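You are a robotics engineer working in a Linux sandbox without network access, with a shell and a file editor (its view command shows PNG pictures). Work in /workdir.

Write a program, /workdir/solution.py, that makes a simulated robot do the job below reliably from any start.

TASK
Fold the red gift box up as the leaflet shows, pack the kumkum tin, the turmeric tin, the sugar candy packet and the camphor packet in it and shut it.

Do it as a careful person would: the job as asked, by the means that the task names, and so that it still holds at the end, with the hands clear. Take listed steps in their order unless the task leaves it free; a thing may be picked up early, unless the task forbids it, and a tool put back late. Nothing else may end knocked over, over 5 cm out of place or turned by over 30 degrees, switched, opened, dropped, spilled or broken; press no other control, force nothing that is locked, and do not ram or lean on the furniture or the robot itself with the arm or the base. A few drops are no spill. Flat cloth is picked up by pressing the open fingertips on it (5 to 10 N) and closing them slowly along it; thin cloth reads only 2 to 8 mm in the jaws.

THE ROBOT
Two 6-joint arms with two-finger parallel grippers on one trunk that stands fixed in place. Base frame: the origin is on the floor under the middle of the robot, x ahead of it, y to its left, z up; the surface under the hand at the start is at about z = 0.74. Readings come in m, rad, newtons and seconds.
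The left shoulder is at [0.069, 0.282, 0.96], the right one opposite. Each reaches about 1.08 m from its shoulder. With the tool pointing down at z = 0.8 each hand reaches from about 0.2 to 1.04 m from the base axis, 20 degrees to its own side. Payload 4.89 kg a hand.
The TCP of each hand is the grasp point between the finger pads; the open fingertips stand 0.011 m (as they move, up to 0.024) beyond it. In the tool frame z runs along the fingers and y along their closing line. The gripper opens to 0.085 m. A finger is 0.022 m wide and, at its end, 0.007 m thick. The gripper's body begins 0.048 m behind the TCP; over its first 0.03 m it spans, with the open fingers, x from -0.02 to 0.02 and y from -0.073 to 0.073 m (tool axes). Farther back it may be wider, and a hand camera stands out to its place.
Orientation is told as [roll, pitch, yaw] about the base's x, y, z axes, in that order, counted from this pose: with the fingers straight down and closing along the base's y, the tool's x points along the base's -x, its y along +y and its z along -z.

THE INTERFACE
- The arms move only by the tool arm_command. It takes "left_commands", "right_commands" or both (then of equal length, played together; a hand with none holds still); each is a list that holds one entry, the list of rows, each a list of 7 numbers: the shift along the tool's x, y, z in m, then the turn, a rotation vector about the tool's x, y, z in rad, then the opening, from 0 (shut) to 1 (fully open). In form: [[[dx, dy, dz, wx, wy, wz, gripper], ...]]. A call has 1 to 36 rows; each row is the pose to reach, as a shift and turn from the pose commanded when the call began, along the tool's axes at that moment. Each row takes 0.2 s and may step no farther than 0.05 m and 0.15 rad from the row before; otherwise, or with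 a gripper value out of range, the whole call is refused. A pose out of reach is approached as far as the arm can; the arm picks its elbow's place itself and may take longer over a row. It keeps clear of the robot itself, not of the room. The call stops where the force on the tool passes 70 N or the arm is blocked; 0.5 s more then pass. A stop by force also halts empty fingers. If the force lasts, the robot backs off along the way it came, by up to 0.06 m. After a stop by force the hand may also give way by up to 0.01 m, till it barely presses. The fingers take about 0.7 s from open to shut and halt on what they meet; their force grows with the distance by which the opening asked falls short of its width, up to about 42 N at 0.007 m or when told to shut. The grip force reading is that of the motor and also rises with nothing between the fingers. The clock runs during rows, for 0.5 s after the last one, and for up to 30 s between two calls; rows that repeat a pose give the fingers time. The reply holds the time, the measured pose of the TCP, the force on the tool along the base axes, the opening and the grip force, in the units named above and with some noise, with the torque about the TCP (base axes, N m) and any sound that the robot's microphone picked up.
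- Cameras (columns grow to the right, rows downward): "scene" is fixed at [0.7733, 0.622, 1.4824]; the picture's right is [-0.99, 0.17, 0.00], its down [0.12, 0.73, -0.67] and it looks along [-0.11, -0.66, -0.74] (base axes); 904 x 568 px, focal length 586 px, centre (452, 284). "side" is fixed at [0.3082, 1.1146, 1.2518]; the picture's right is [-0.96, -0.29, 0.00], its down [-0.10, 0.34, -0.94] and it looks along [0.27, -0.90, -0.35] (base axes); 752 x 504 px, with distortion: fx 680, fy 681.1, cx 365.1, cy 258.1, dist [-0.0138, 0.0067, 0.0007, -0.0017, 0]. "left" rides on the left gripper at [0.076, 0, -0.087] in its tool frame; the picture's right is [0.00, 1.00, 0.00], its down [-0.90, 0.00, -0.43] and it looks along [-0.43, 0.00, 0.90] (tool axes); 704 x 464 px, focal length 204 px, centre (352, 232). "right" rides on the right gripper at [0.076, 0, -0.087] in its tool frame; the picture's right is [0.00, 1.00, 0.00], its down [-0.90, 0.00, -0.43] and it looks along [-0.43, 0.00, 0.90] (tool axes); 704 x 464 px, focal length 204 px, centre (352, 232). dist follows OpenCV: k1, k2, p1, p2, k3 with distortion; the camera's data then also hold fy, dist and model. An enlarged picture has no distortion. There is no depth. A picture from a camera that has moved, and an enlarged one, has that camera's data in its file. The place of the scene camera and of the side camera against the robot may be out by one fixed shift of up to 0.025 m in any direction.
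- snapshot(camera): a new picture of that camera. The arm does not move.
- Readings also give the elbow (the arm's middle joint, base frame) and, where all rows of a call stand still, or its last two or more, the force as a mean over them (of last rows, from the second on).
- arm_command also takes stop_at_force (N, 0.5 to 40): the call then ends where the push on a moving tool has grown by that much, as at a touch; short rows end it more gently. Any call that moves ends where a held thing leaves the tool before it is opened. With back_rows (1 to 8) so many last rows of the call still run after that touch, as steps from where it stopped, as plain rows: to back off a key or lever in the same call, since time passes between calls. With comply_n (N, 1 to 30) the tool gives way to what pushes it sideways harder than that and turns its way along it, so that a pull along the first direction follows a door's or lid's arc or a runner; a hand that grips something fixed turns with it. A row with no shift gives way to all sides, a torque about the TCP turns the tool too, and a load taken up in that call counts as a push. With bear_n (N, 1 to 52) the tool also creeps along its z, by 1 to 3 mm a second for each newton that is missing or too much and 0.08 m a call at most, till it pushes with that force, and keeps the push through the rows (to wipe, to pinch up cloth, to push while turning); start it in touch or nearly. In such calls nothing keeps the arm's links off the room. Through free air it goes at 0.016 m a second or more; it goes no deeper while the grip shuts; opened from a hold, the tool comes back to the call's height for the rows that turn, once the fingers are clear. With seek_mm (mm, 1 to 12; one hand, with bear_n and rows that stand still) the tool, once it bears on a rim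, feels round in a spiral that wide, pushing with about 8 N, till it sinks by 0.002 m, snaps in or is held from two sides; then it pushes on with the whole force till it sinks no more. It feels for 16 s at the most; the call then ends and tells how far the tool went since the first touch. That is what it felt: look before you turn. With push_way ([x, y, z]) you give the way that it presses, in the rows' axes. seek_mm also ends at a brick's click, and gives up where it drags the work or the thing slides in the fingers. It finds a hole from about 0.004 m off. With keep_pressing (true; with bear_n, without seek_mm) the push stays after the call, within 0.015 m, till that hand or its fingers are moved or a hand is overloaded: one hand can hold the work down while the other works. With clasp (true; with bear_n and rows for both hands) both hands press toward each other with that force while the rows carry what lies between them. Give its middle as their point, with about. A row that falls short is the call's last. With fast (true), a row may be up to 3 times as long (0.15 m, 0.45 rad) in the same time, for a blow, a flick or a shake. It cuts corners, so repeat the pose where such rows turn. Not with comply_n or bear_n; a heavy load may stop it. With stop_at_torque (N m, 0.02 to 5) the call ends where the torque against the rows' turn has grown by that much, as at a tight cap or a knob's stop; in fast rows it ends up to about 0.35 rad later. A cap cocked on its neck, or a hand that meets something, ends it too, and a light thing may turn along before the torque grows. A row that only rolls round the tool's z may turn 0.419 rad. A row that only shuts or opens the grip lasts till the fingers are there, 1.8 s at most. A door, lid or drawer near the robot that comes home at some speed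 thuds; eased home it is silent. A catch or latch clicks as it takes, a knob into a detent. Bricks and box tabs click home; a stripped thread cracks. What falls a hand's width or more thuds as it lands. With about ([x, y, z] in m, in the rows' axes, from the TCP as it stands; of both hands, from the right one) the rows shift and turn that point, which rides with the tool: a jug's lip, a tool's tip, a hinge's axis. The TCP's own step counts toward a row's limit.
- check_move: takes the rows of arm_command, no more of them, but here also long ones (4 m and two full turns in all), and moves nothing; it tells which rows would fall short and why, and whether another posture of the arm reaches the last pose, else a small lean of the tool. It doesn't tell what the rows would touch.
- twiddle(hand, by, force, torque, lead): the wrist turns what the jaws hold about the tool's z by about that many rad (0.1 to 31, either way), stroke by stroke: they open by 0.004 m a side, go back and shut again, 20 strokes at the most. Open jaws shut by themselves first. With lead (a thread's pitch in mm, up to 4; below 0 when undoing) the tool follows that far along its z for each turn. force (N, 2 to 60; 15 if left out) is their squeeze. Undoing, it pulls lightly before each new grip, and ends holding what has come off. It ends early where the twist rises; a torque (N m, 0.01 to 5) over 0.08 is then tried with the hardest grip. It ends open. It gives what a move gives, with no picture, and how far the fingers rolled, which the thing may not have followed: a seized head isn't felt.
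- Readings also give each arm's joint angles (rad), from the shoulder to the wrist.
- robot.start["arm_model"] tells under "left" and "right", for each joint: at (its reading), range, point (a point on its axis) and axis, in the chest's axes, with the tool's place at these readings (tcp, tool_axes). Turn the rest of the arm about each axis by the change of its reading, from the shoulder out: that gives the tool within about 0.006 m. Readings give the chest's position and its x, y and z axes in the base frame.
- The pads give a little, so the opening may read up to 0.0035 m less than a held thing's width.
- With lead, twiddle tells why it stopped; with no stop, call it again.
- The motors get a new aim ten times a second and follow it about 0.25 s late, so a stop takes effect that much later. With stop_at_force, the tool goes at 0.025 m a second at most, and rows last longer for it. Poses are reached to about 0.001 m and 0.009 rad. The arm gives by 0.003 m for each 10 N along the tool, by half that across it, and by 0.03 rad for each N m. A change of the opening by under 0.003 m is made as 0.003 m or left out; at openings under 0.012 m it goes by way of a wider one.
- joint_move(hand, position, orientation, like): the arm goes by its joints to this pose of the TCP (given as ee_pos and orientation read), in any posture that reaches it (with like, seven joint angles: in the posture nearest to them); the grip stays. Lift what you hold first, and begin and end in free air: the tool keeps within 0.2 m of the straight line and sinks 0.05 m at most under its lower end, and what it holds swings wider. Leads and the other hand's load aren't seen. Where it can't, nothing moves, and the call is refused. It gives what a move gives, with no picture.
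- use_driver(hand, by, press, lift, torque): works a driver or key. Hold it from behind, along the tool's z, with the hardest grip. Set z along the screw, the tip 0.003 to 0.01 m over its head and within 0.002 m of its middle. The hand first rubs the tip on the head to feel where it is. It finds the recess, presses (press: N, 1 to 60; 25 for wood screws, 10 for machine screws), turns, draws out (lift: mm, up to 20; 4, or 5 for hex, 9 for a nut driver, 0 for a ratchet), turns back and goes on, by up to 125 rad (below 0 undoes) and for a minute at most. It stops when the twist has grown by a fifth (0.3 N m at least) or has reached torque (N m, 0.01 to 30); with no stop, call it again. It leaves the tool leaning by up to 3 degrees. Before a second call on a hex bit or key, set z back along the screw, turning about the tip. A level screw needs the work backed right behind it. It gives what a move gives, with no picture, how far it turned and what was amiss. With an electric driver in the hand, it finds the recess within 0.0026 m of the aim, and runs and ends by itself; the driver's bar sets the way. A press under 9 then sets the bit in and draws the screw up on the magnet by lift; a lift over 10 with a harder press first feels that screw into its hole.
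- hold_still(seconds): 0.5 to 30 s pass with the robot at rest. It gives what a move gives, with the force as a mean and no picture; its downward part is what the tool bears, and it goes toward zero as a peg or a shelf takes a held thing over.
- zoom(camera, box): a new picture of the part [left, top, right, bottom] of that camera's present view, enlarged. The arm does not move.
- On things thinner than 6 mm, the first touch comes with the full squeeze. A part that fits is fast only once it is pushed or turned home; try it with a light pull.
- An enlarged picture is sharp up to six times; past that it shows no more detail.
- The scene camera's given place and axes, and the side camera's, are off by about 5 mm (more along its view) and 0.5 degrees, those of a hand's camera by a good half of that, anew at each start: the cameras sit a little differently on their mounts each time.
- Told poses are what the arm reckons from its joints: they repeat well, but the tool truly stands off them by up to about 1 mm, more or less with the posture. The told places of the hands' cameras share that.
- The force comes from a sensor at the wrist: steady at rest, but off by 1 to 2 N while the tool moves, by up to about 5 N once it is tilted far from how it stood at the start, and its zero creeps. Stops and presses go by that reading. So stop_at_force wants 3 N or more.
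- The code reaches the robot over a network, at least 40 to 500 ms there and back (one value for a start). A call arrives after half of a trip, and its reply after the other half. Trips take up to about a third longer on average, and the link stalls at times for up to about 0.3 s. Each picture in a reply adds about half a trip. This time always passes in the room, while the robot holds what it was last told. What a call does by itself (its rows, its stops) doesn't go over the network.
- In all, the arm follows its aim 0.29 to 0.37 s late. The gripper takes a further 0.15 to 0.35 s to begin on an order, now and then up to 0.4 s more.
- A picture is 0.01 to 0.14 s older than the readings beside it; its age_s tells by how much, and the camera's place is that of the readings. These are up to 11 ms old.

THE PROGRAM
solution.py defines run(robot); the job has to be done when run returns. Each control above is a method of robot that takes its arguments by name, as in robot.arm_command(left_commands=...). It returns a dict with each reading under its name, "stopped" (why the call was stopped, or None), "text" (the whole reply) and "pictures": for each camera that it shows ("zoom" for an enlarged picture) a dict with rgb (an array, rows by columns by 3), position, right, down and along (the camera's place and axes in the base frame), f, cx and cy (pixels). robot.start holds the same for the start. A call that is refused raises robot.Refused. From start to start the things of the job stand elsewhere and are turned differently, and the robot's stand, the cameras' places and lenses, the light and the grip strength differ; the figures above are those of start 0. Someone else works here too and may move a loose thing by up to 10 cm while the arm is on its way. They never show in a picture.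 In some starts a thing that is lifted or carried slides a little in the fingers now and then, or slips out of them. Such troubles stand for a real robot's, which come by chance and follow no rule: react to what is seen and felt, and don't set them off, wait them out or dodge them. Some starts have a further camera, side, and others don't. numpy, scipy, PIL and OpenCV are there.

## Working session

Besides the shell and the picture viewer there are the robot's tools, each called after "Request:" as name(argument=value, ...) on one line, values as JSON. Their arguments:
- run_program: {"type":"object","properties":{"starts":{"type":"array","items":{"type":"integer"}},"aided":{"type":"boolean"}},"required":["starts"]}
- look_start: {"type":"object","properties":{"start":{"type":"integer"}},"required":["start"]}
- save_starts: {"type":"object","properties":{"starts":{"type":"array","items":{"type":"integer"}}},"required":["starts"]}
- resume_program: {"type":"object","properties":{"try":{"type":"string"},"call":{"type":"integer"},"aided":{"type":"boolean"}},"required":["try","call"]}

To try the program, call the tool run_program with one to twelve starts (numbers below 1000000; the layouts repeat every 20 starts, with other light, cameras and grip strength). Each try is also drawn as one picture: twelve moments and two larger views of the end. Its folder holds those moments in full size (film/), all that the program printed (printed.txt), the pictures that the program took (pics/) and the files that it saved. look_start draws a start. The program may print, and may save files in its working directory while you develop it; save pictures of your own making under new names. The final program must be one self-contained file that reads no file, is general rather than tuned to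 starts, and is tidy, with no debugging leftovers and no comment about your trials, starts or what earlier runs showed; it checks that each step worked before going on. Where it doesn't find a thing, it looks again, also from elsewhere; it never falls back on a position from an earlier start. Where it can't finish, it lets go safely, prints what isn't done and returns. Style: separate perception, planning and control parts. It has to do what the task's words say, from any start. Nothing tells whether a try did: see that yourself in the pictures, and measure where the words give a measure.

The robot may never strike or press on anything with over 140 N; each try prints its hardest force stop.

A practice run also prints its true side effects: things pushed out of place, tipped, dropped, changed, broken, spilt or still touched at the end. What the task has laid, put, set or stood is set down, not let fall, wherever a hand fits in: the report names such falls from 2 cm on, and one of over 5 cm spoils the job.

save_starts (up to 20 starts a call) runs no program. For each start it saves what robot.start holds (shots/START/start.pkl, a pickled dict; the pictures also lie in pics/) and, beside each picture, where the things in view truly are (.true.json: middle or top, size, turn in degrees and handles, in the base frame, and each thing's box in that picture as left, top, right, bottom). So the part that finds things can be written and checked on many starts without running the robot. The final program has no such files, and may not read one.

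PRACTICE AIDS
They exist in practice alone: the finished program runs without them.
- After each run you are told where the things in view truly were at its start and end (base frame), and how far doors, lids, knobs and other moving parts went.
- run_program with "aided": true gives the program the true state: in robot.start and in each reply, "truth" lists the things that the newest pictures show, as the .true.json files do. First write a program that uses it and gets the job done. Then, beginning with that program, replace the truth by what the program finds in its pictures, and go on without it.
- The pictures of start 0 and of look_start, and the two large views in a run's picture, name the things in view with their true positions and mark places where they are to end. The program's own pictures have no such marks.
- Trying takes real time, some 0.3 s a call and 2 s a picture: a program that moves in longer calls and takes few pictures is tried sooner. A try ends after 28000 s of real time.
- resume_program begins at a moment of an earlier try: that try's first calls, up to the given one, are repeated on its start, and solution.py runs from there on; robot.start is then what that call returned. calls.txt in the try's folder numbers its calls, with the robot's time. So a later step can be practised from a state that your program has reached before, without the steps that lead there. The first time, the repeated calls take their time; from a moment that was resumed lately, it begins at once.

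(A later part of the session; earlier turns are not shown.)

```bash
cd /workdir; cat dev/core.py; cat dev/plan.py
```

```text
"""Folds the red gift box, packs the four things in it and shuts it.

The parts: geometry, control (Arms), the things' shapes, perception (Eyes), planning, and the job's steps (Job).
Lengths are in mm and angles in degrees.
"""
import contextlib
import copy
import itertools
import math
import re
from functools import partial
from typing import Callable, NamedTuple

import cv2
import numpy as np
from scipy.spatial.transform import Rotation


# ---------------------------------------------------------------- geometry

TABLE = 740.0           # the height of the table's top
STROKE = 85.4           # the grippers' full opening
HANDS = ("left", "right")
DOWN = np.diag([-1.0, 1.0, -1.0])


def sin(a):
    return math.sin(math.radians(a))


def cos(a):
    return math.cos(math.radians(a))


def turn2(a):
    return np.array([[cos(a), -sin(a)], [sin(a), cos(a)]])


def wrap(a, period=360.0):
    return (a + period / 2) % period - period / 2


def spin(*degrees):
    return Rotation.from_rotvec(np.radians(degrees)).as_matrix()


def finger_reach(w):
    """How far the finger ends stand beyond the TCP at opening w."""
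    return 9.7 + math.sqrt(57.5 ** 2 - (w / 2 - 5.7) ** 2) - 44.0


class Key(NamedTuple):
    """A hand pose. The point (ox, oy) of the finger ends, in tool axes, is at (x, y, z); the camera
    is on the side of azimuth cam; the hand leans lx, ly degrees toward +x, +y and is w open."""
    x: float
    y: float
    z: float
    cam: float = -90.0
    lx: float = 0.0
    ly: float = 0.0
    w: float = 0.0
    ox: float = 0.0
    oy: float = 0.0

    def but(self, **changes):
        return self._replace(**changes)

    def moved(self, x=0.0, y=0.0, z=0.0):
        return self._replace(x=self.x + x, y=self.y + y, z=self.z + z)

    def drawn_up(self, rise):
        """The key from which the fingers come down to this one along their own length."""
        along = self.axes()[:, 2]
        return self.moved(*along * rise / along[2])

    def axes(self):
        return spin(-self.ly, self.lx, 0) @ spin(0, 0, self.cam + 180) @ DOWN

    def tcp(self):
        return np.array(self[:3]) - self.axes() @ [self.ox, self.oy, finger_reach(self.w)]

    def on_lowest_corner(self):
        rise = self.axes()[2]
        return self._replace(ox=-11 * float(np.clip(rise[0] * 30, -1, 1)),
                             oy=-(self.w / 2 + 6) * float(np.clip(rise[1] * 30, -1, 1)))


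class Frame(NamedTuple):
    """A level frame on the table; with side = -1 its x is mirrored."""
    x: float
    y: float
    yaw: float
    side: int = 1

    def mirrored(self, side):
        return self._replace(side=side)

    def point(self, x, y):
        return np.array([self.x, self.y]) + turn2(self.yaw) @ [x * self.side, y]

    def local(self, p):
        return (np.asarray(p)[..., :2] - [self.x, self.y]) @ turn2(self.yaw) * [self.side, 1]

    def key(self, k):
        lx, ly = turn2(self.yaw) @ [k.lx * self.side, k.ly]
        cam = k.cam if self.side > 0 else -180 - k.cam
        return Key(*self.point(k.x, k.y), k.z + TABLE, cam + self.yaw, lx, ly, k.w, k.ox, k.oy * self.side)

    def keys(self, *keys):
        return [self.key(k) for k in keys]


# ---------------------------------------------------------------- control

class Setback(Exception):
    """An attempt went wrong."""


class Arms:
    """Moves the hands through keys (base frame) and keeps the newest readings."""

    def __init__(self, robot):
        self.robot = robot
        self.reply = robot.start
        self.clicks = 0
        self.key = {}
        for hand in HANDS:
            self.key[hand] = Key(0, 0, 0, -180, w=min(STROKE, self.width(hand)))
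            self.key[hand] = self.measured(hand)

    def width(self, hand):
        return 1000 * self.reply[hand + "_grip_width"]

    def force(self, hand):
        return np.array(self.reply.get(hand + "_mean force", self.reply[hand + "_force"]))

    def measured(self, hand):
        """The hand's pose as read, told like its present key."""
        like = self.key[hand]
        axes = Rotation.from_euler("xyz", self.reply[hand + "_orientation"]).as_matrix() @ DOWN
        up = -axes[:, 2]
        level = math.hypot(up[0], up[1])
        lx, ly = up[:2] / max(level, 1e-9) * math.degrees(math.atan2(level, up[2]))
        side = spin(-ly, lx, 0).T @ axes[:, 0]
        cam = like.cam + wrap(math.degrees(math.atan2(side[1], side[0])) - like.cam)
        tip = 1000 * np.array(self.reply[hand + "_ee_pos"]) + axes @ [like.ox, like.oy, finger_reach(like.w)]
        return Key(*tip, cam, lx, ly, like.w, like.ox, like.oy)

    def settle(self, hands):
        """Takes the hands to be where they read; in free air that removes their standing error."""
        self.key.update({hand: self.measured(hand) for hand in hands})

    def _steps(self, start, keys, step, turn):
        out = []
        for end in keys:
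            a, b = np.array(start, float), np.array(end, float)
            swing = 1.05 * np.linalg.norm(b[3:6] - a[3:6])
            shift = np.linalg.norm(b[:3] - a[:3])
            reach = shift + np.linalg.norm(b[7:] - a[7:]) + swing * 0.8
            n = max(1, math.ceil(max(shift / step, swing / turn, reach / 46) - 1e-6))
            out += [Key(*(a + (b - a) * i / n)) for i in range(1, n + 1)]
            start = end
        return out

    def _play(self, steps, options):
        rows = {}
        for hand, keys in steps.items():
            origin, axes = self.key[hand].tcp(), self.key[hand].axes()
            rows[hand + "_commands"] = [[
                [*(axes.T @ (k.tcp() - origin) / 1000).tolist(),
                 *Rotation.from_matrix(axes.T @ k.axes()).as_rotvec().tolist(),
                 float(np.clip(k.w / STROKE, 0, 1))] for k in keys]]
        self.reply = self.robot.arm_command(**rows, **options)
        self.clicks += "".join(re.findall(r"heard:.*", self.reply["text"])).count("click")
        short = re.search(r".*as far as the arm can.*", self.reply["text"])
        stopped = self.reply["stopped"] or short and short.group()
        if not stopped:
            self.key.update({hand: keys[-1] for hand, keys in steps.items()})
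            return None, len(next(iter(steps.values())))
        row = re.search(r"row (\d+)", stopped)
        done = int(row.group(1)) if row else len(next(iter(steps.values())))
        self.key.update({hand: keys[min(done, len(keys)) - 1] for hand, keys in steps.items()})
        self.settle([hand for hand in HANDS
                     if hand in steps or "measured one" in stopped or np.linalg.norm(self.force(hand)) < 5])
        return stopped, done

    def move(self, paths, step=45.0, turn=8.3, carrying=False, **options):
        """Plays the hands' lists of keys together; returns why it stopped, or None."""
        steps = {hand: self._steps(self.key[hand], keys, step, turn) for hand, keys in paths.items()}
        second_tries = 4
        while any(steps.values()):
            half_turn = any(abs(key.cam - self.key[hand].cam) > 160 for hand, keys in steps.items() for key in keys)
            count = min(18 if half_turn else 36, max(map(len, steps.values())))
            aims = {hand: (steps.get(hand) or [self.key[hand]])[-1] for hand in HANDS}
            stopped, done = self._play({hand: (keys + [aims[hand]] * count)[:count]
                                        for hand, keys in steps.items()}, options)
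            steps = {hand: keys[done:] for hand, keys in steps.items()}
            if stopped:
                if not second_tries or not self._harmless(stopped, paths, carrying):
                    return stopped
                second_tries -= 1
                for hand in HANDS:
                    rest = steps.get(hand) or [aims[hand]]
                    again = self._steps(self.key[hand], rest[:1], step / 2, turn)
                    if hand in paths:
                        steps[hand] = again + rest[1:]
                    else:
                        self._play({hand: again + rest}, {})
        return None

    def _harmless(self, stopped, moving, carrying):
        """Card sliding off the fingers reads as a lost load, and the hand that holds the box down may feel a jolt.
        After those the move can go on."""
        if "left the tool" in stopped:
            return not carrying
        return "limit" in stopped and not any(f"({hand} hand)" in stopped for hand in moving)

    def wait(self, seconds):
        self.reply = self.robot.hold_still(seconds=seconds)


# ---------------------------------------------------------------- planning
# Keys are in the box frame (x to the right along the front wall, y toward the lid) and for the right hand;
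# the left hand takes them mirrored.

SIGN = {"right": 1, "left": -1}
OTHER = {"right": "left", "left": "right"}
FACING = -90.0          # the box's yaw when its front wall faces the robot
OVERHANG = 21.0         # how far the flat front wall is to stand out over the table's edge
HUB = (0.0, 46.0)       # the middle of the smallest circle round the flat blank
OVER_WALL = 72.0        # how high an item is carried to pass the walls

PERCH = Key(200, -45, 170)
HOLD_BLANK = Key(10, 15, CARD, -90, 32, 12).on_lowest_corner()
HOLD_AHEAD = Key(0, -20, CARD, -90, 25, -12).on_lowest_corner()
HOLD_SIDE = Key(140, -20, CARD, -90, 42, -8).on_lowest_corner()
HOLD_FLOOR = Key(48, -5, CARD, 0, 10, -8).on_lowest_corner()
HOLD_MIDDLE = Key(12, -20, CARD, -90, 10, -8).on_lowest_corner()
HOLD_RIM = Key(87, -18, 61, 0, 34, 0, 50, -11)
HOLD_RIM_WIDE = HOLD_RIM.but(y=-8, lx=22, w=70)
PINCH = Key(89, -4, 14, -90, 0, -6)

# Where each item is set down, with the lean that takes the hand past the standing lid and wings,
# and where a packet's inner face is then pushed to, out of the tins' way.
SLOTS = {SUGAR: Key(23, -3, 0, ly=-19), CAMPHOR: Key(-28, -5, 0, ly=-18),
         TURMERIC: Key(-5, 26, 0, ly=-26), KUMKUM: Key(-5, -22, 0, ly=-11)}
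PUSHED_TO = {SUGAR: 26.0, CAMPHOR: -35.0}


def place_of(state):
    return np.array([state["x"], state["y"]])


def shoulder(hand):
    """The upright axis about which the arm turns."""
    return np.array([60.0, -420.0 * SIGN[hand]])


def strain(hand, key, table):
    """By how much the forearm's end would be too far from the shoulder, too near it or too near the wall,
    or the wrist rolled too far."""
    tool = key.axes()[:, 2]
    wrist = key.tcp() - 242 * tool - [*shoulder(hand), 960]
    heading = math.degrees(math.atan2(wrist[1], wrist[0]) - SIGN[hand] * math.asin(134 / max(np.hypot(*wrist[:2]), 134)))
    aside = np.array([-sin(heading), cos(heading), 0])
    link = np.cross(tool, aside)
    forearm = wrist - 100 * link / np.linalg.norm(link) - 134 * SIGN[hand] * aside
    span = np.linalg.norm(forearm)
    return max(0.0, span - 800, 162 - span, table.end + 70 - shoulder(hand)[1] - forearm[1],
               abs(key.cam + 180 - heading) - 165)


def lifting_strain(hand, key, table):
    return max(strain(hand, key.moved(z=z), table) for z in (0, 95))


def work_place(table):
    """Where the box is finished: so far from the trunk and from the wall that the hands can lean in from both sides."""
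    return np.array([max(530.0, table.edge + HALF_Y + WALL - OVERHANG), max(0.0, table.end + 600)])


def laid_out(table):
    """The flat blank's frame for folding: so far to the right that the right hand reaches its far edge."""
    frames = [Frame(table.edge + HALF_Y + WALL - OVERHANG, y, FACING) for y in np.arange(work_place(table)[1], -151, -10)]
    return min(frames, key=lambda frame: strain("right", frame.key(back_edge_key(0, -9, 70)), table))


def turning_place(table, depth=205.0):
    return np.array([table.edge + depth, 0.0])


def distance_to_route(points, box, table):
    """How far points are from the way that the blank's hub goes."""
    stations = [Frame(box["x"], box["y"], box["yaw"]).point(*HUB), turning_place(table),
                laid_out(table).point(*HUB), work_place(table)]
    route = np.linspace(stations, np.roll(stations, 1, 0), 12).reshape(-1, 2)
    return np.linalg.norm(np.asarray(points)[..., None, :] - route, axis=-1).min(-1)


def plan_stroke(box, table):
    """Two shut grippers, in opposite notches between ears and side walls, slide and turn the blank toward its place.
    Returns each hand's key beside its notch and its keys from there on, or None if no pair of notches will do."""
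    start, goal = Frame(box["x"], box["y"], box["yaw"]), laid_out(table)
    wanted, plans = wrap(goal.yaw - start.yaw), []
    for sx, sy, depth, part in itertools.product((1, -1), (1, -1), (205, 175, 145), (1, 0.8, 0.6, 0.4)):
        line = wrap(start.yaw + math.degrees(math.atan2(69.5 * sy, 145.5 * sx)) + 90)
        turn = part * float(np.clip(wanted, -70 - line, 70 - line))
        if abs(line) > 70 or turn * wanted < 0 or abs(turn) < min(abs(wanted), 5):
            continue
        frames = [start]
        if abs(wanted) > 20:
            frames += [Frame(*(turning_place(table, depth) - turn2(yaw) @ HUB), yaw)
                       for yaw in start.yaw + np.linspace(0, turn, 2 + int(abs(turn) / 8))]
        if turn == wanted:
            frames.append(goal._replace(yaw=start.yaw + turn))
        cam = 90 * round((-180 - start.yaw - turn / 2) / 90)
        x, y = (146, 70) if cam % 180 else (151, 65)
        beside = {hand: start.key(Key(s * sx * (x + 9), s * sy * (y + 9), 0, cam)) for hand, s in SIGN.items()}
        paths = {hand: [frame.key(Key(s * sx * x, s * sy * y, 0, cam)) for frame in frames] for hand, s in SIGN.items()}
        cost = 3 * abs(wanted - turn) + max(abs(line), abs(line + turn)) + 15 * (sx * sy * turn > 0) - depth / 10
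        plans.append((cost, beside, paths))
    for _, beside, paths in sorted(plans, key=lambda plan: plan[0]):
        if all(key.x > table.edge + 8 and not strain(hand, key.moved(z=70), table)
               for hand in HANDS for key in [beside[hand], *paths[hand]]):
            return beside, paths
    return None


class Grasp(NamedTuple):
    cost: float
    hand: str
    key: Key
    size: float
    possible: bool


def plan_grasp(item, state, obstacles, table, packing):
    """The best way to take the item. For packing it has to be by the short side, and with its slot's lean."""
    hand = "left" if state["y"] > 0 else "right"
    toward = math.degrees(math.atan2(*(shoulder(hand) - place_of(state))[::-1]))
    middle, plans = wrap(toward + 180) - 180 - 15 * SIGN[hand], []
    for turn, lean in itertools.product(range(0, 360, 15 if item.round else 180 if packing else 90),
                                        (-SLOTS[item].ly,) if packing else (13, 26, 39)):
        cam = middle + wrap(state["yaw"] + turn - middle)
        size = item.length if turn % 180 else item.width
        key = Key(*place_of(state), TABLE + state.get("z", 0.0) + (17 if item.round else 11), cam,
                  lean * cos(cam), lean * sin(cam), min(size + 16, STROKE))
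        beside = np.abs((obstacles - place_of(state)) @ turn2(cam)) - [14, key.w / 2 + 11]
        room, short = min(8.0, beside.max(1).min(initial=99)), lifting_strain(hand, key, table)
        cost = abs(wrap(cam - toward)) / 30 - room + (size - item.width) / 10 + lean + 50 * (short > 0) + short
        plans.append(Grasp(cost, hand, key, size, not short and room > 2))
    return min(plans)


def plan_parking(grasp, others, box, table):
    """The key that sets a held item down on a free spot beside the work, turned so that it is easy to take again."""
    lean = math.hypot(grasp.key.lx, grasp.key.ly)
    keys = [grasp.key.but(x=table.edge + x, y=-SIGN[grasp.hand] * y, cam=-180, lx=-lean, ly=0)
            for x in range(70, 361, 15) for y in range(330, 481, 15)]
    spots = np.array([key[:2] for key in keys])
    crowd = np.linalg.norm(spots[:, None] - np.reshape([place_of(other) for other in others], (-1, 2)), axis=-1)
    cost = (np.linalg.norm(spots - grasp.key[:2], axis=1) + 20 * np.maximum(120 - crowd, 0).sum(1)
            + 20 * np.maximum(335 - distance_to_route(spots, box, table), 0)
            + [100 * (lifting_strain(grasp.hand, key, table) + strain(grasp.hand, key.but(lx=-28), table)) for key in keys])
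    return keys[cost.argmin()]


def viewing_key(place, height):
    """The key (base frame) that puts the camera over a place."""
    return Key(place[0] + 76, place[1], TABLE + height, -180)


def tipping_keys(lid):
    """A rising finger pushes on the upper part of a lying tin's lid, which faces along that frame's x."""
    return [Key(*lid.point(x, 0), TABLE + z, wrap(lid.yaw + 90, 180) - 180)
            for x, z in ((27, 65), (27, 38.5), (19, 38.5), (5, 44), (-25, 44.5))]


def inward_shift(outline):
    """The shift that takes a packed item's outline out of the way of wings and flap; zero if it isn't in it."""
    (left, front), (right, _) = outline.min(0), outline.max(0)
    return np.array([(-74.5 - left) * (left < -78.5) + (74.5 - right) * (right > 78.5), (-45 - front) * (front < -50)])


def front_key(angle):
    """A shut gripper lifts the overhanging front wall from below, then bears on its outside."""
    lean = np.interp(angle, [0, 60], [17, 24])
    if angle < 66:
        y = -HALF_Y - 55 * cos(angle) - 1.5 * sin(angle) + 15 * sin(lean) + 2.5 * cos(lean)
        z = 1.5 + 55 * sin(angle) - 1.5 * cos(angle) - 15 * cos(lean) + 2.5 * sin(lean)
    else:
        r = np.interp(angle, [130, 144], [42, 45])
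        y, z = -HALF_Y - r * cos(angle) - 1.5 * sin(angle), 1.5 + r * sin(angle) - 1.5 * cos(angle)
    return Key(24, y, z, -90, 10, -lean, 0, -11, -4)


BACK = WALL + LID + FLAP


def back_edge_key(angle, press, height, cam=-84, lx=0):
    """One finger presses on the far edge of the blank, to lift it by friction."""
    r = BACK - press
    return Key(-25, HALF_Y + r * cos(angle) + 1.5 * sin(angle), height + r * sin(angle), cam, lx, 0, 60, 11, 35)


def back_under_key(angle, height=1.5, x=30):
    """The other finger, lowered by a lean, takes the lifted edge over and swings it up."""
    if angle > 90:
        r = BACK - 20
        y, z = r * cos(angle) + 2.5 * sin(angle), 1.5 + r * sin(angle) - 1.5 * cos(angle)
    else:
        r = BACK - 1
        y = r * cos(angle) + 1.5 * sin(angle) + 2.5
        z = height + r * sin(angle) - np.interp(angle, [14, 30, 70, 90], [27, 24, 16, 14])
    return Key(x, HALF_Y + y, z, -93, 23, 0, 60, 11, -35)


def back_key(angle, r=45):
    """Both fingers bear on the back wall's outside."""
    return Key(0, HALF_Y + r * cos(angle) + 1.5 * sin(angle), 1.5 + r * sin(angle) - 1.5 * cos(angle), -90, 0, 12, 60, 11)


def tab_key(crease, wall, end, angle, r, swing, z):
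    """A shut gripper, leaning in from the side, swings an upright tab of the front (end -1) or back (end 1) in."""
    m = 1.5 + 11 * abs(cos(angle - swing)) + 4 * abs(sin(angle - swing)) + np.interp(angle, [0, 20], [2.5, 0])
    return Key(crease + r * cos(angle) + m * sin(angle), end * (wall - r * sin(angle) + m * cos(angle)), z,
               -90 - end * swing, 55 * cos(swing), -end * 55 * sin(swing))


def ear_key(end, angle):
    return tab_key(90, 56.8, end, angle, np.interp(angle, [0, 80, 120], [28, 30, 37]),
                   np.interp(angle, [50, 140], [0, 15 + 3 * end]), 17)


def wing_key(angle):
    return tab_key(82, HALF_Y, 1, angle, np.interp(angle, [80, 120], [30, 35]), np.interp(angle, [50, 140], [0, 20]), 102)


def upright_key(end):
    """Pushes the front or back wall, which folding an ear has drawn outward, upright again."""
    return Key(70, end * 66.9 + 0.5, 36, -87 + end * 13, 53, 3 + end * 13)


def side_edge_key(angle, press, height, cam=-173, ly=0):
    """As back_edge_key, at the outer edge of a side."""
    r = SIDE - 1 - press
    return Key(HALF_X + r * cos(angle) + 1.5 * sin(angle), 16, height + r * sin(angle), cam, 0, ly, 44, 11, 27)


def side_under_key(angle, height):
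    r, depth = SIDE - 2, np.interp(angle, [16, 30, 70, 90], [24, 22, 16, 14])
    lx = np.interp(angle, [25, 70], [0, 22])
    x = HALF_X + r * cos(angle) + 1.5 * sin(angle) + 2.5 * (angle < 60) - depth * sin(min(lx, 90 - angle))
    return Key(x, np.interp(angle, [35, 80], [-32, -44]), height + r * sin(angle) - depth * cos(lx),
               np.interp(angle, [60, 85], [-183, -180]), lx, np.interp(angle, [35, 80], [-26, -6]), 44, 11, -27)


def side_turn_key(turn):
    """Behind the upright side the gripper turns, so that one finger comes to bear on it and one stands off."""
    w = 44 + 8 * turn / 90
    return Key(96 + (11 * cos(turn) + 3.5 * sin(turn)) * cos(25), 2 - turn / 15, 94, turn - 180, 25, -6, w, 0, w / 2 + 3)


def side_over_key(angle):
    """That finger lays the inner wall over toward the box; 0 is level."""
    return Key(91 - 44 * cos(angle) - 2 * sin(angle), -4, 56.5 - 44 * sin(angle) + 2 * cos(angle), -90, 25, -6, 52, 0, 31)


def side_curled_key(angle):
    """The open fingers straddle a rolled side that has sprung open, and the outer one sets it upright again."""
    lx, r = np.interp(angle, [55, 90], [35, 25]), 55 if angle < 55 else 40
    x, z = HALF_X + r * cos(angle) + 1.5 * sin(angle), 1.5 + r * sin(angle) - 1.5 * cos(angle)
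    depth = min(r - 40, (z - 6.5) / cos(lx))
    return Key(x - depth * sin(lx), -4, z - depth * cos(lx), -90, lx, -6, STROKE, 0, -STROKE / 2)


def side_roll_key(angle):
    """The closing fingers roll the inner wall down against the outer one."""
    r, lx = np.interp(angle, [0, 90], [39, 41]), np.interp(angle, [0, 30, 60, 85], [25, 20, 12, 0])
    x = 86.4 - r * cos(angle) - 1.5 * sin(angle)
    w = (95 - x) / cos(lx)
    return Key(x, -4, 56.5 - r * sin(angle) + 1.5 * cos(angle), -90, lx, -6, w, 0, w / 2)


def flap_key(rise, angle, r, ly=0, ox=0):
    """A point on the flap's outside, r from its crease, with the lid raised by rise and the flap folded by angle."""
    dip = angle - rise
    return Key(-30, HALF_Y - LID * cos(rise) - r * cos(dip) - 1.5 * sin(dip),
               56.8 + LID * sin(rise) - r * sin(dip) + 1.5 * cos(dip), -90, 0, ly, 0, ox)


def fork_key(rise, angle, r, back, gap=0):
    """The open fingers straddle the crease between lid and flap, and so steer both."""
    front = flap_key(rise, angle, r)
    dy = HALF_Y - (LID - back) * cos(rise) + (1.5 + gap) * sin(rise) - front.y
    dz = 56.8 + (LID - back) * sin(rise) + (1.5 + gap) * cos(rise) - front.z
    return Key(-25, front.y + dy / 2, front.z + dz / 2, 0, 0, -math.degrees(math.atan2(dz, dy)), math.hypot(dy, dz))
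```

```bash
cd /workdir; cat dev/job.py | sed -n 1,330p
```

```text
# ---------------------------------------------------------------- the job

class Step(NamedTuple):
    name: str
    action: Callable
    creases: tuple = ()


class Job:
    """The steps in the leaflet's order. Each ends with a check, raises Setback if that fails, and can be begun anew."""

    def __init__(self, robot):
        self.arms, self.eyes = Arms(robot), Eyes(robot)
        self.box, self.items, self.table = None, {}, None
        self.holding = None     # the hand that holds the box down, and its key
        self.load = None        # the item that is being carried, and its grasp
        self.lost = set()       # items that have to be looked for again
        self.views = []

    def steps(self):
        return [
            Step("find the things", self.survey),
            Step("lay the blank out", self.lay_out),
            Step("fold the front wall", self.fold_front, ("front",)),
            Step("fold the back wall", self.fold_back, ("back", "lid")),
            Step("move the box off the edge", self.slide_box),
            *[Step(f"fold the {hand} ears", partial(self.fold_ears, hand), (f"{hand} front ear", f"{hand} back ear"))
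              for hand in ("right", "left")],
            *[Step(f"fold and lock the {hand} side", partial(self.fold_side, hand), (f"{hand} outer",)) for hand in HANDS],
            *[Step(f"fold the {hand} wing", partial(self.fold_wing, hand), (f"{hand} wing",)) for hand in HANDS],
            *[Step(f"pack the {item.name}", partial(self.pack, item)) for item in SLOTS],
            Step("make room for wings and flap", self.make_room),
            Step("fold the flap", self.fold_flap, ("lid", "flap")),
            Step("shut the lid", self.shut_lid, ("lid", "flap"))]

    def attempt(self, step):
        """Tries a step up to four times; returns what went wrong the last time, or None if it worked."""
        trouble = None
        for _ in range(4):
            try:
                if trouble:
                    self.retreat()
                    if self.box:
                        self.look(*step.creases)
                step.action()
                return None
            except (Setback, self.arms.robot.Refused, ValueError) as error:
                trouble = f"{error}."
                print(f"Trying to {step.name}: {trouble}")
        return trouble

    def retreat(self):
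        """Puts down what is carried and draws the hands back from the box, the holding one last."""
        if self.load and self.gripping(self.load[1]):
            self.put_aside()
        elif self.load:
            self.lost.add(self.load[0])
        self.load = None
        for hand in self.free_hands():
            key = self.arms.key[hand]
            if self.arms.width(hand) > key.w + 3:
                key = key.but(w=min(STROKE, self.arms.width(hand) + 12))
            back = key.moved(*-45 * key.axes()[:, 2])
            self.arms.move({hand: [key] * 4 + [back, back.but(z=max(back.z, TABLE + 240))]}, step=25)
            if self.box:
                self.arms.move({hand: self.frame(hand).keys(PERCH.but(z=240))})
        self.release()

    # ---- moving and looking

    def frame(self, hand="right"):
        return Frame(self.box["x"], self.box["y"], FACING + wrap(self.box["yaw"] - FACING), SIGN[hand])

    def move(self, paths, **options):
        stopped = self.arms.move(paths, **options)
        if stopped and "stop_at_force" not in options:
            raise Setback(stopped)
        return stopped

    def go(self, hand, *keys, **options):
        return self.move({hand: self.frame(hand).keys(*keys)}, **options)

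    def approach(self, hand, *keys):
        """Goes through free air to where a fine move begins."""
        self.go(hand, *keys, keys[-1])
        self.arms.settle([hand])

    def felt(self, hand):
        """Where the hand is, in its box frame."""
        key = self.arms.measured(hand)
        return np.array([*self.frame(hand).local(key[:2]), key.z - TABLE])

    def free_hands(self):
        return [hand for hand in HANDS if not self.holding or hand != self.holding[0]]

    def perch(self, hands, z=PERCH.z):
        frames = {hand: self.frame(hand) if self.box.get("front") else self.frame(hand)._replace(yaw=FACING)
                  for hand in hands}
        self.move({hand: frame.keys(*[PERCH.but(z=z)] * 3) for hand, frame in frames.items()})
        self.arms.settle(hands)

    def look(self, *creases, hands=None, z=PERCH.z):
        """Finds the box again from beside it, and measures the named creases; returns how far it has moved."""
        hands = hands or self.free_hands()
        for height in (z, z + 130):
            self.perch(hands, height)
            self.views = [self.eyes.view(hand) for hand in hands]
            box = self.eyes.box(self.views, self.box, creases)
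            if box:
                moved = np.linalg.norm(place_of(box) - place_of(self.box)) + 2 * abs(wrap(box["yaw"] - self.box["yaw"]))
                self.box = box
                return moved
        raise Setback("the box isn't seen")

    def expect(self, angles, tolerance=20, **options):
        self.box.update(angles)
        self.look(*angles, **options)
        for name, angle in angles.items():
            if abs(self.box[name] - angle) > tolerance:
                raise Setback(f"the {name} stands at {self.box[name]:.0f} degrees")

    def hold(self, hand, key):
        """One hand presses the box on the table while the other works."""
        if self.holding == (hand, key) and self.arms.force(hand)[2] > 9:
            return
        self.release()
        for _ in range(3):
            self.go(hand, key.drawn_up(100 - key.z))
            if self.look(hands=[OTHER[hand]]) < 8:
                break
        self.holding = (hand, key)
        self.approach(hand, key.moved(z=8))
        self.go(hand, *[key.moved(z=-8.5)] * 2, step=6)
        if self.arms.force(hand)[2] < 5:
            raise Setback("the holding hand feels no box")

    def release(self):
        if self.holding:
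            hand, key = self.holding
            self.holding = None
            self.go(hand, key.moved(z=10), key.drawn_up(100 - key.z), PERCH)

    def drag(self, hand, key, shift):
        """A fingertip presses on a thing at key and draws it along by shift (base frame)."""
        key, end = key.on_lowest_corner(), key.on_lowest_corner().moved(*shift)
        self.move({hand: [key.drawn_up(80)] * 3 + [key.moved(z=8)] * 2})
        self.arms.settle([hand])
        self.move({hand: [key.moved(z=-3)] * 2 + [end.moved(z=-3)] * 2}, step=10)
        self.move({hand: [end.moved(z=5), end.drawn_up(80)]})

    # ---- making ready

    def survey(self):
        views = []
        for x, y, turn in ((520, 200, 0), (680, 300, 90), (460, 330, -30), (760, 170, 20)):
            self.move({hand: [Key(x, -s * y, TABLE + 325, -180 + s * turn, w=STROKE)] * 4 for hand, s in SIGN.items()})
            views = views[-2:] + [self.eyes.view(hand) for hand in HANDS]
            self.box = self.eyes.find_blank(views) if len(views) > 2 else None
            self.table = self.table or self.box and self.eyes.table(views, self.box)
            if self.box and self.table:
                for item in ITEMS:
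                    self.items[item] = self.eyes.find_item(item, views, self.box, self.table) or self.items.get(item)
                if all(self.items.values()):
                    self.perch(HANDS)
                    self.box = self.eyes.find_blank(views + [self.eyes.view(hand) for hand in HANDS]) or self.box
                    return
        raise Setback("not everything is seen")

    def lay_out(self):
        """Clears the middle of the table and slides the blank there, its front wall over the edge."""
        for _ in range(14):
            blocking = [item for item, state in self.items.items()
                        if distance_to_route(place_of(state), self.box, self.table) < 300 or abs(state["y"]) < 280]
            goal = laid_out(self.table)
            ahead, aside = self.frame().point(24, -HALF_Y) - goal.point(24, -HALF_Y)
            if blocking:
                self.park(min(blocking, key=lambda item: self.grasp(item, False).cost))
            elif abs(ahead) > 6 or abs(aside) > 12 or abs(wrap(self.box["yaw"] - FACING)) > 4:
                self.slide_blank()
            else:
                return
        raise Setback("the blank doesn't come to its place")

    def slide_blank(self):
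        self.look()
        plan = plan_stroke(self.box, self.table)
        if not plan:
            return self.drag_blank()
        self.move({hand: [key.moved(z=70)] * 3 for hand, key in plan[0].items()})
        box = self.eyes.box([self.eyes.view(hand) for hand in HANDS], self.box)
        if box and np.linalg.norm(place_of(box) - place_of(self.box)) < 5 and abs(box["yaw"] - self.box["yaw"]) < 2:
            beside, paths = plan
            self.move({hand: [key.moved(z=8)] * 2 for hand, key in beside.items()})
            self.arms.settle(HANDS)
            self.move({hand: [key.moved(z=-1.5)] * 2 for hand, key in beside.items()}, step=2)
            level = {hand: self.arms.measured(hand).z - TABLE + 0.3 for hand in HANDS}
            self.move({hand: [key.moved(z=level[hand]) for key in [beside[hand], *keys, keys[-1]]]
                       for hand, keys in paths.items()}, step=10, turn=4)
            ends = {hand: np.array(keys[-1][:2]) for hand, keys in paths.items()}
            self.move({hand: [keys[-1].moved(*0.025 * (ends[hand] - ends[OTHER[hand]]), z) for z in (2, 70)]
                       for hand, keys in paths.items()})
            moved = Frame(*(ends["left"] + ends["right"]) / 2, self.box["yaw"] + paths["left"][-1].cam - beside["left"].cam)
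            self.box.update(x=moved.x, y=moved.y, yaw=moved.yaw)
        self.look()

    def drag_blank(self):
        """Where no notches can be used, the blank is drawn to the middle by its floor."""
        hand = "left" if self.box["y"] > 0 else "right"
        key = Key(*self.frame().point(0, 30), TABLE + CARD, -180)
        shift = turning_place(self.table) - self.frame().point(*HUB)
        self.move({OTHER[hand]: [self.arms.key[OTHER[hand]].but(y=330 * SIGN[hand])]})
        self.drag(hand, key, shift)
        self.box.update(x=self.box["x"] + shift[0], y=self.box["y"] + shift[1])
        self.look()

    # ---- carrying

    def grasp(self, item, packing):
        others = [other.footprint(state) for other, state in self.items.items() if other is not item]
        return plan_grasp(item, self.items[item], np.vstack(others), self.table, packing)

    def draw_clear(self, item):
        """Draws an item away from the standing box, if it lies too near it for the jaws."""
        x, y = self.frame().local(place_of(self.items[item]))
        if self.box.get("front") and abs(x) < HALF_X + 80 and abs(y) < HALF_Y + 80:
            hand = "right" if x > 0 else "left"
            goal = self.frame(hand).point(HALF_X + 130, y)
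            key = self.frame(hand).key(Key(abs(x) + 4, y - 8, item.tallness(self.items[item]), -90, 28, -15))
            self.drag(hand, key, goal - place_of(self.items[item]))
            self.items[item].update(x=goal[0], y=goal[1])

    def stand_up(self, tin, state, hand):
        """Tells the lid of a lying tin by its print, and tips the tin over onto its foot."""
        prints = {}
        for yaw in (state["yaw"], state["yaw"] + 180):
            end = Frame(state["x"], state["y"], yaw)
            self.move({hand: [self.arms.key[hand].but(z=TABLE + 230)] + [viewing_key(end.point(170, 0), 230)] * 3})
            prints[end] = self.eyes.print_on(tin, self.eyes.closer(self.eyes.view(hand), state, 50), {**state, "yaw": yaw})
        lid = max(prints, key=prints.get)
        over, *stroke = tipping_keys(lid)
        self.move({hand: [over.but(z=TABLE + 230), over, over]})
        self.move({hand: stroke}, stop_at_force=10)
        self.move({hand: [self.arms.key[hand].moved(z=70)]})
        self.items[tin] = dict(zip("xy", lid.point(-40, 0)), yaw=0.0)

    def pick(self, item, packing):
        """Takes the item and lifts it; returns the grasp, or None if it can't be taken as packing needs it."""
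        for _ in range(7):
            self.draw_clear(item)
            rough = self.grasp(item, packing)
            if packing and not rough.possible:
                return None
            hand = rough.hand
            self.move({hand: [rough.key.moved(z=95)] * 2})
            self.arms.settle([hand])
            view = self.eyes.view(hand)
            close = [self.eyes.closer(view, self.items[item], 70)]
            if item.round and (state := self.eyes.lying(item, close, self.items[item])):
                self.stand_up(item, state, hand)
                continue
            state = self.eyes.item(item, close, self.items[item])
            if not state:
                self.items[item] = self.eyes.find_item(item, [view], self.box, self.table) or self.seek(item)
                continue
            self.items[item] = state
            grasp = self.grasp(item, packing)
            if grasp.hand != hand or abs(grasp.key.cam - rough.key.cam) > 45 or math.dist(grasp.key[:2], rough.key[:2]) > 25:
                continue
            self.move({hand: [grasp.key.moved(z=28)]})
            if not self.move({hand: [grasp.key]}, stop_at_force=8):
                key = grasp.key.but(w=grasp.size - 6)
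                self.move({hand: [key] * 5})
                if self.gripping(grasp) and not self.arms.move({hand: [key.moved(z=35)] * 3}, step=15, carrying=True):
                    self.load = (item, grasp._replace(key=key))
                    return self.load[1]
            opened = self.arms.key[hand].but(w=grasp.key.w)
            self.move({hand: [opened] * 4 + [grasp.key.moved(z=95)]})
        raise Setback(f"the {item.name} can't be gripped")

    def gripping(self, grasp):
        return abs(self.arms.width(grasp.hand) - grasp.size + 1) < 3.5

    def seek(self, item):
        """Looks for an item from several places."""
        for x, y in ((130, 340), (330, 340), (230, 220)):
            self.move({hand: [self.arms.key[hand].but(z=TABLE + 280)] +
                       [Key(self.table.edge + x, -SIGN[hand] * y, TABLE + 280, -180, w=STROKE)] * 3
                       for hand in self.free_hands()})
            state = self.eyes.find_item(item, [self.eyes.view(hand) for hand in self.free_hands()], self.box, self.table)
            if state:
                return state
        raise Setback(f"the {item.name} isn't seen")

    def set_down(self, hand, key):
        """Lowers what the hand carries till it stands, and lets go, unless it meets something too far above key."""
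        self.move({hand: [key.moved(z=-1.5)]}, stop_at_force=5, carrying=True)
        if not self.gripping(self.load[1]):
            raise Setback(f"the {self.load[0].name} slipped")
        if self.arms.measured(hand).z > key.z + 17:
            raise Setback(f"the {self.load[0].name} met something")
        key = self.arms.key[hand].but(w=self.arms.width(hand) + 3.6)
        self.move({hand: [key] * 5})
        self.load = None
        self.move({hand: [key.drawn_up(85)]}, step=25)

    def put_aside(self):
        item, grasp = self.load
        key = plan_parking(grasp, [state for other, state in self.items.items() if other is not item], self.box, self.table)
        height = key.z + (OVER_WALL if self.box.get("front") else 35)
        self.move({grasp.hand: [self.arms.key[grasp.hand].but(z=height), key.but(z=height), key.moved(z=20)]},
                  step=35, carrying=True)
        self.items[item] = {"x": key.x, "y": key.y, "yaw": self.items[item]["yaw"] + key.cam - grasp.key.cam}
        self.set_down(grasp.hand, key)

    def park(self, item):
        self.pick(item, False)
        self.put_aside()

    # ---- folding

    def fold_front(self):
        if self.box.get("front", 0) < 20:
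            self.lay_out()
        self.hold("left", HOLD_BLANK)
        below = front_key(0)
        self.approach("right", below.moved(y=-14, z=75), below.moved(y=-14, z=25))
        if self.go("right", below.moved(y=-14, z=-5), below.moved(y=-4, z=-5), stop_at_force=12):
            self.table = self.table._replace(edge=self.table.edge - 8)
```

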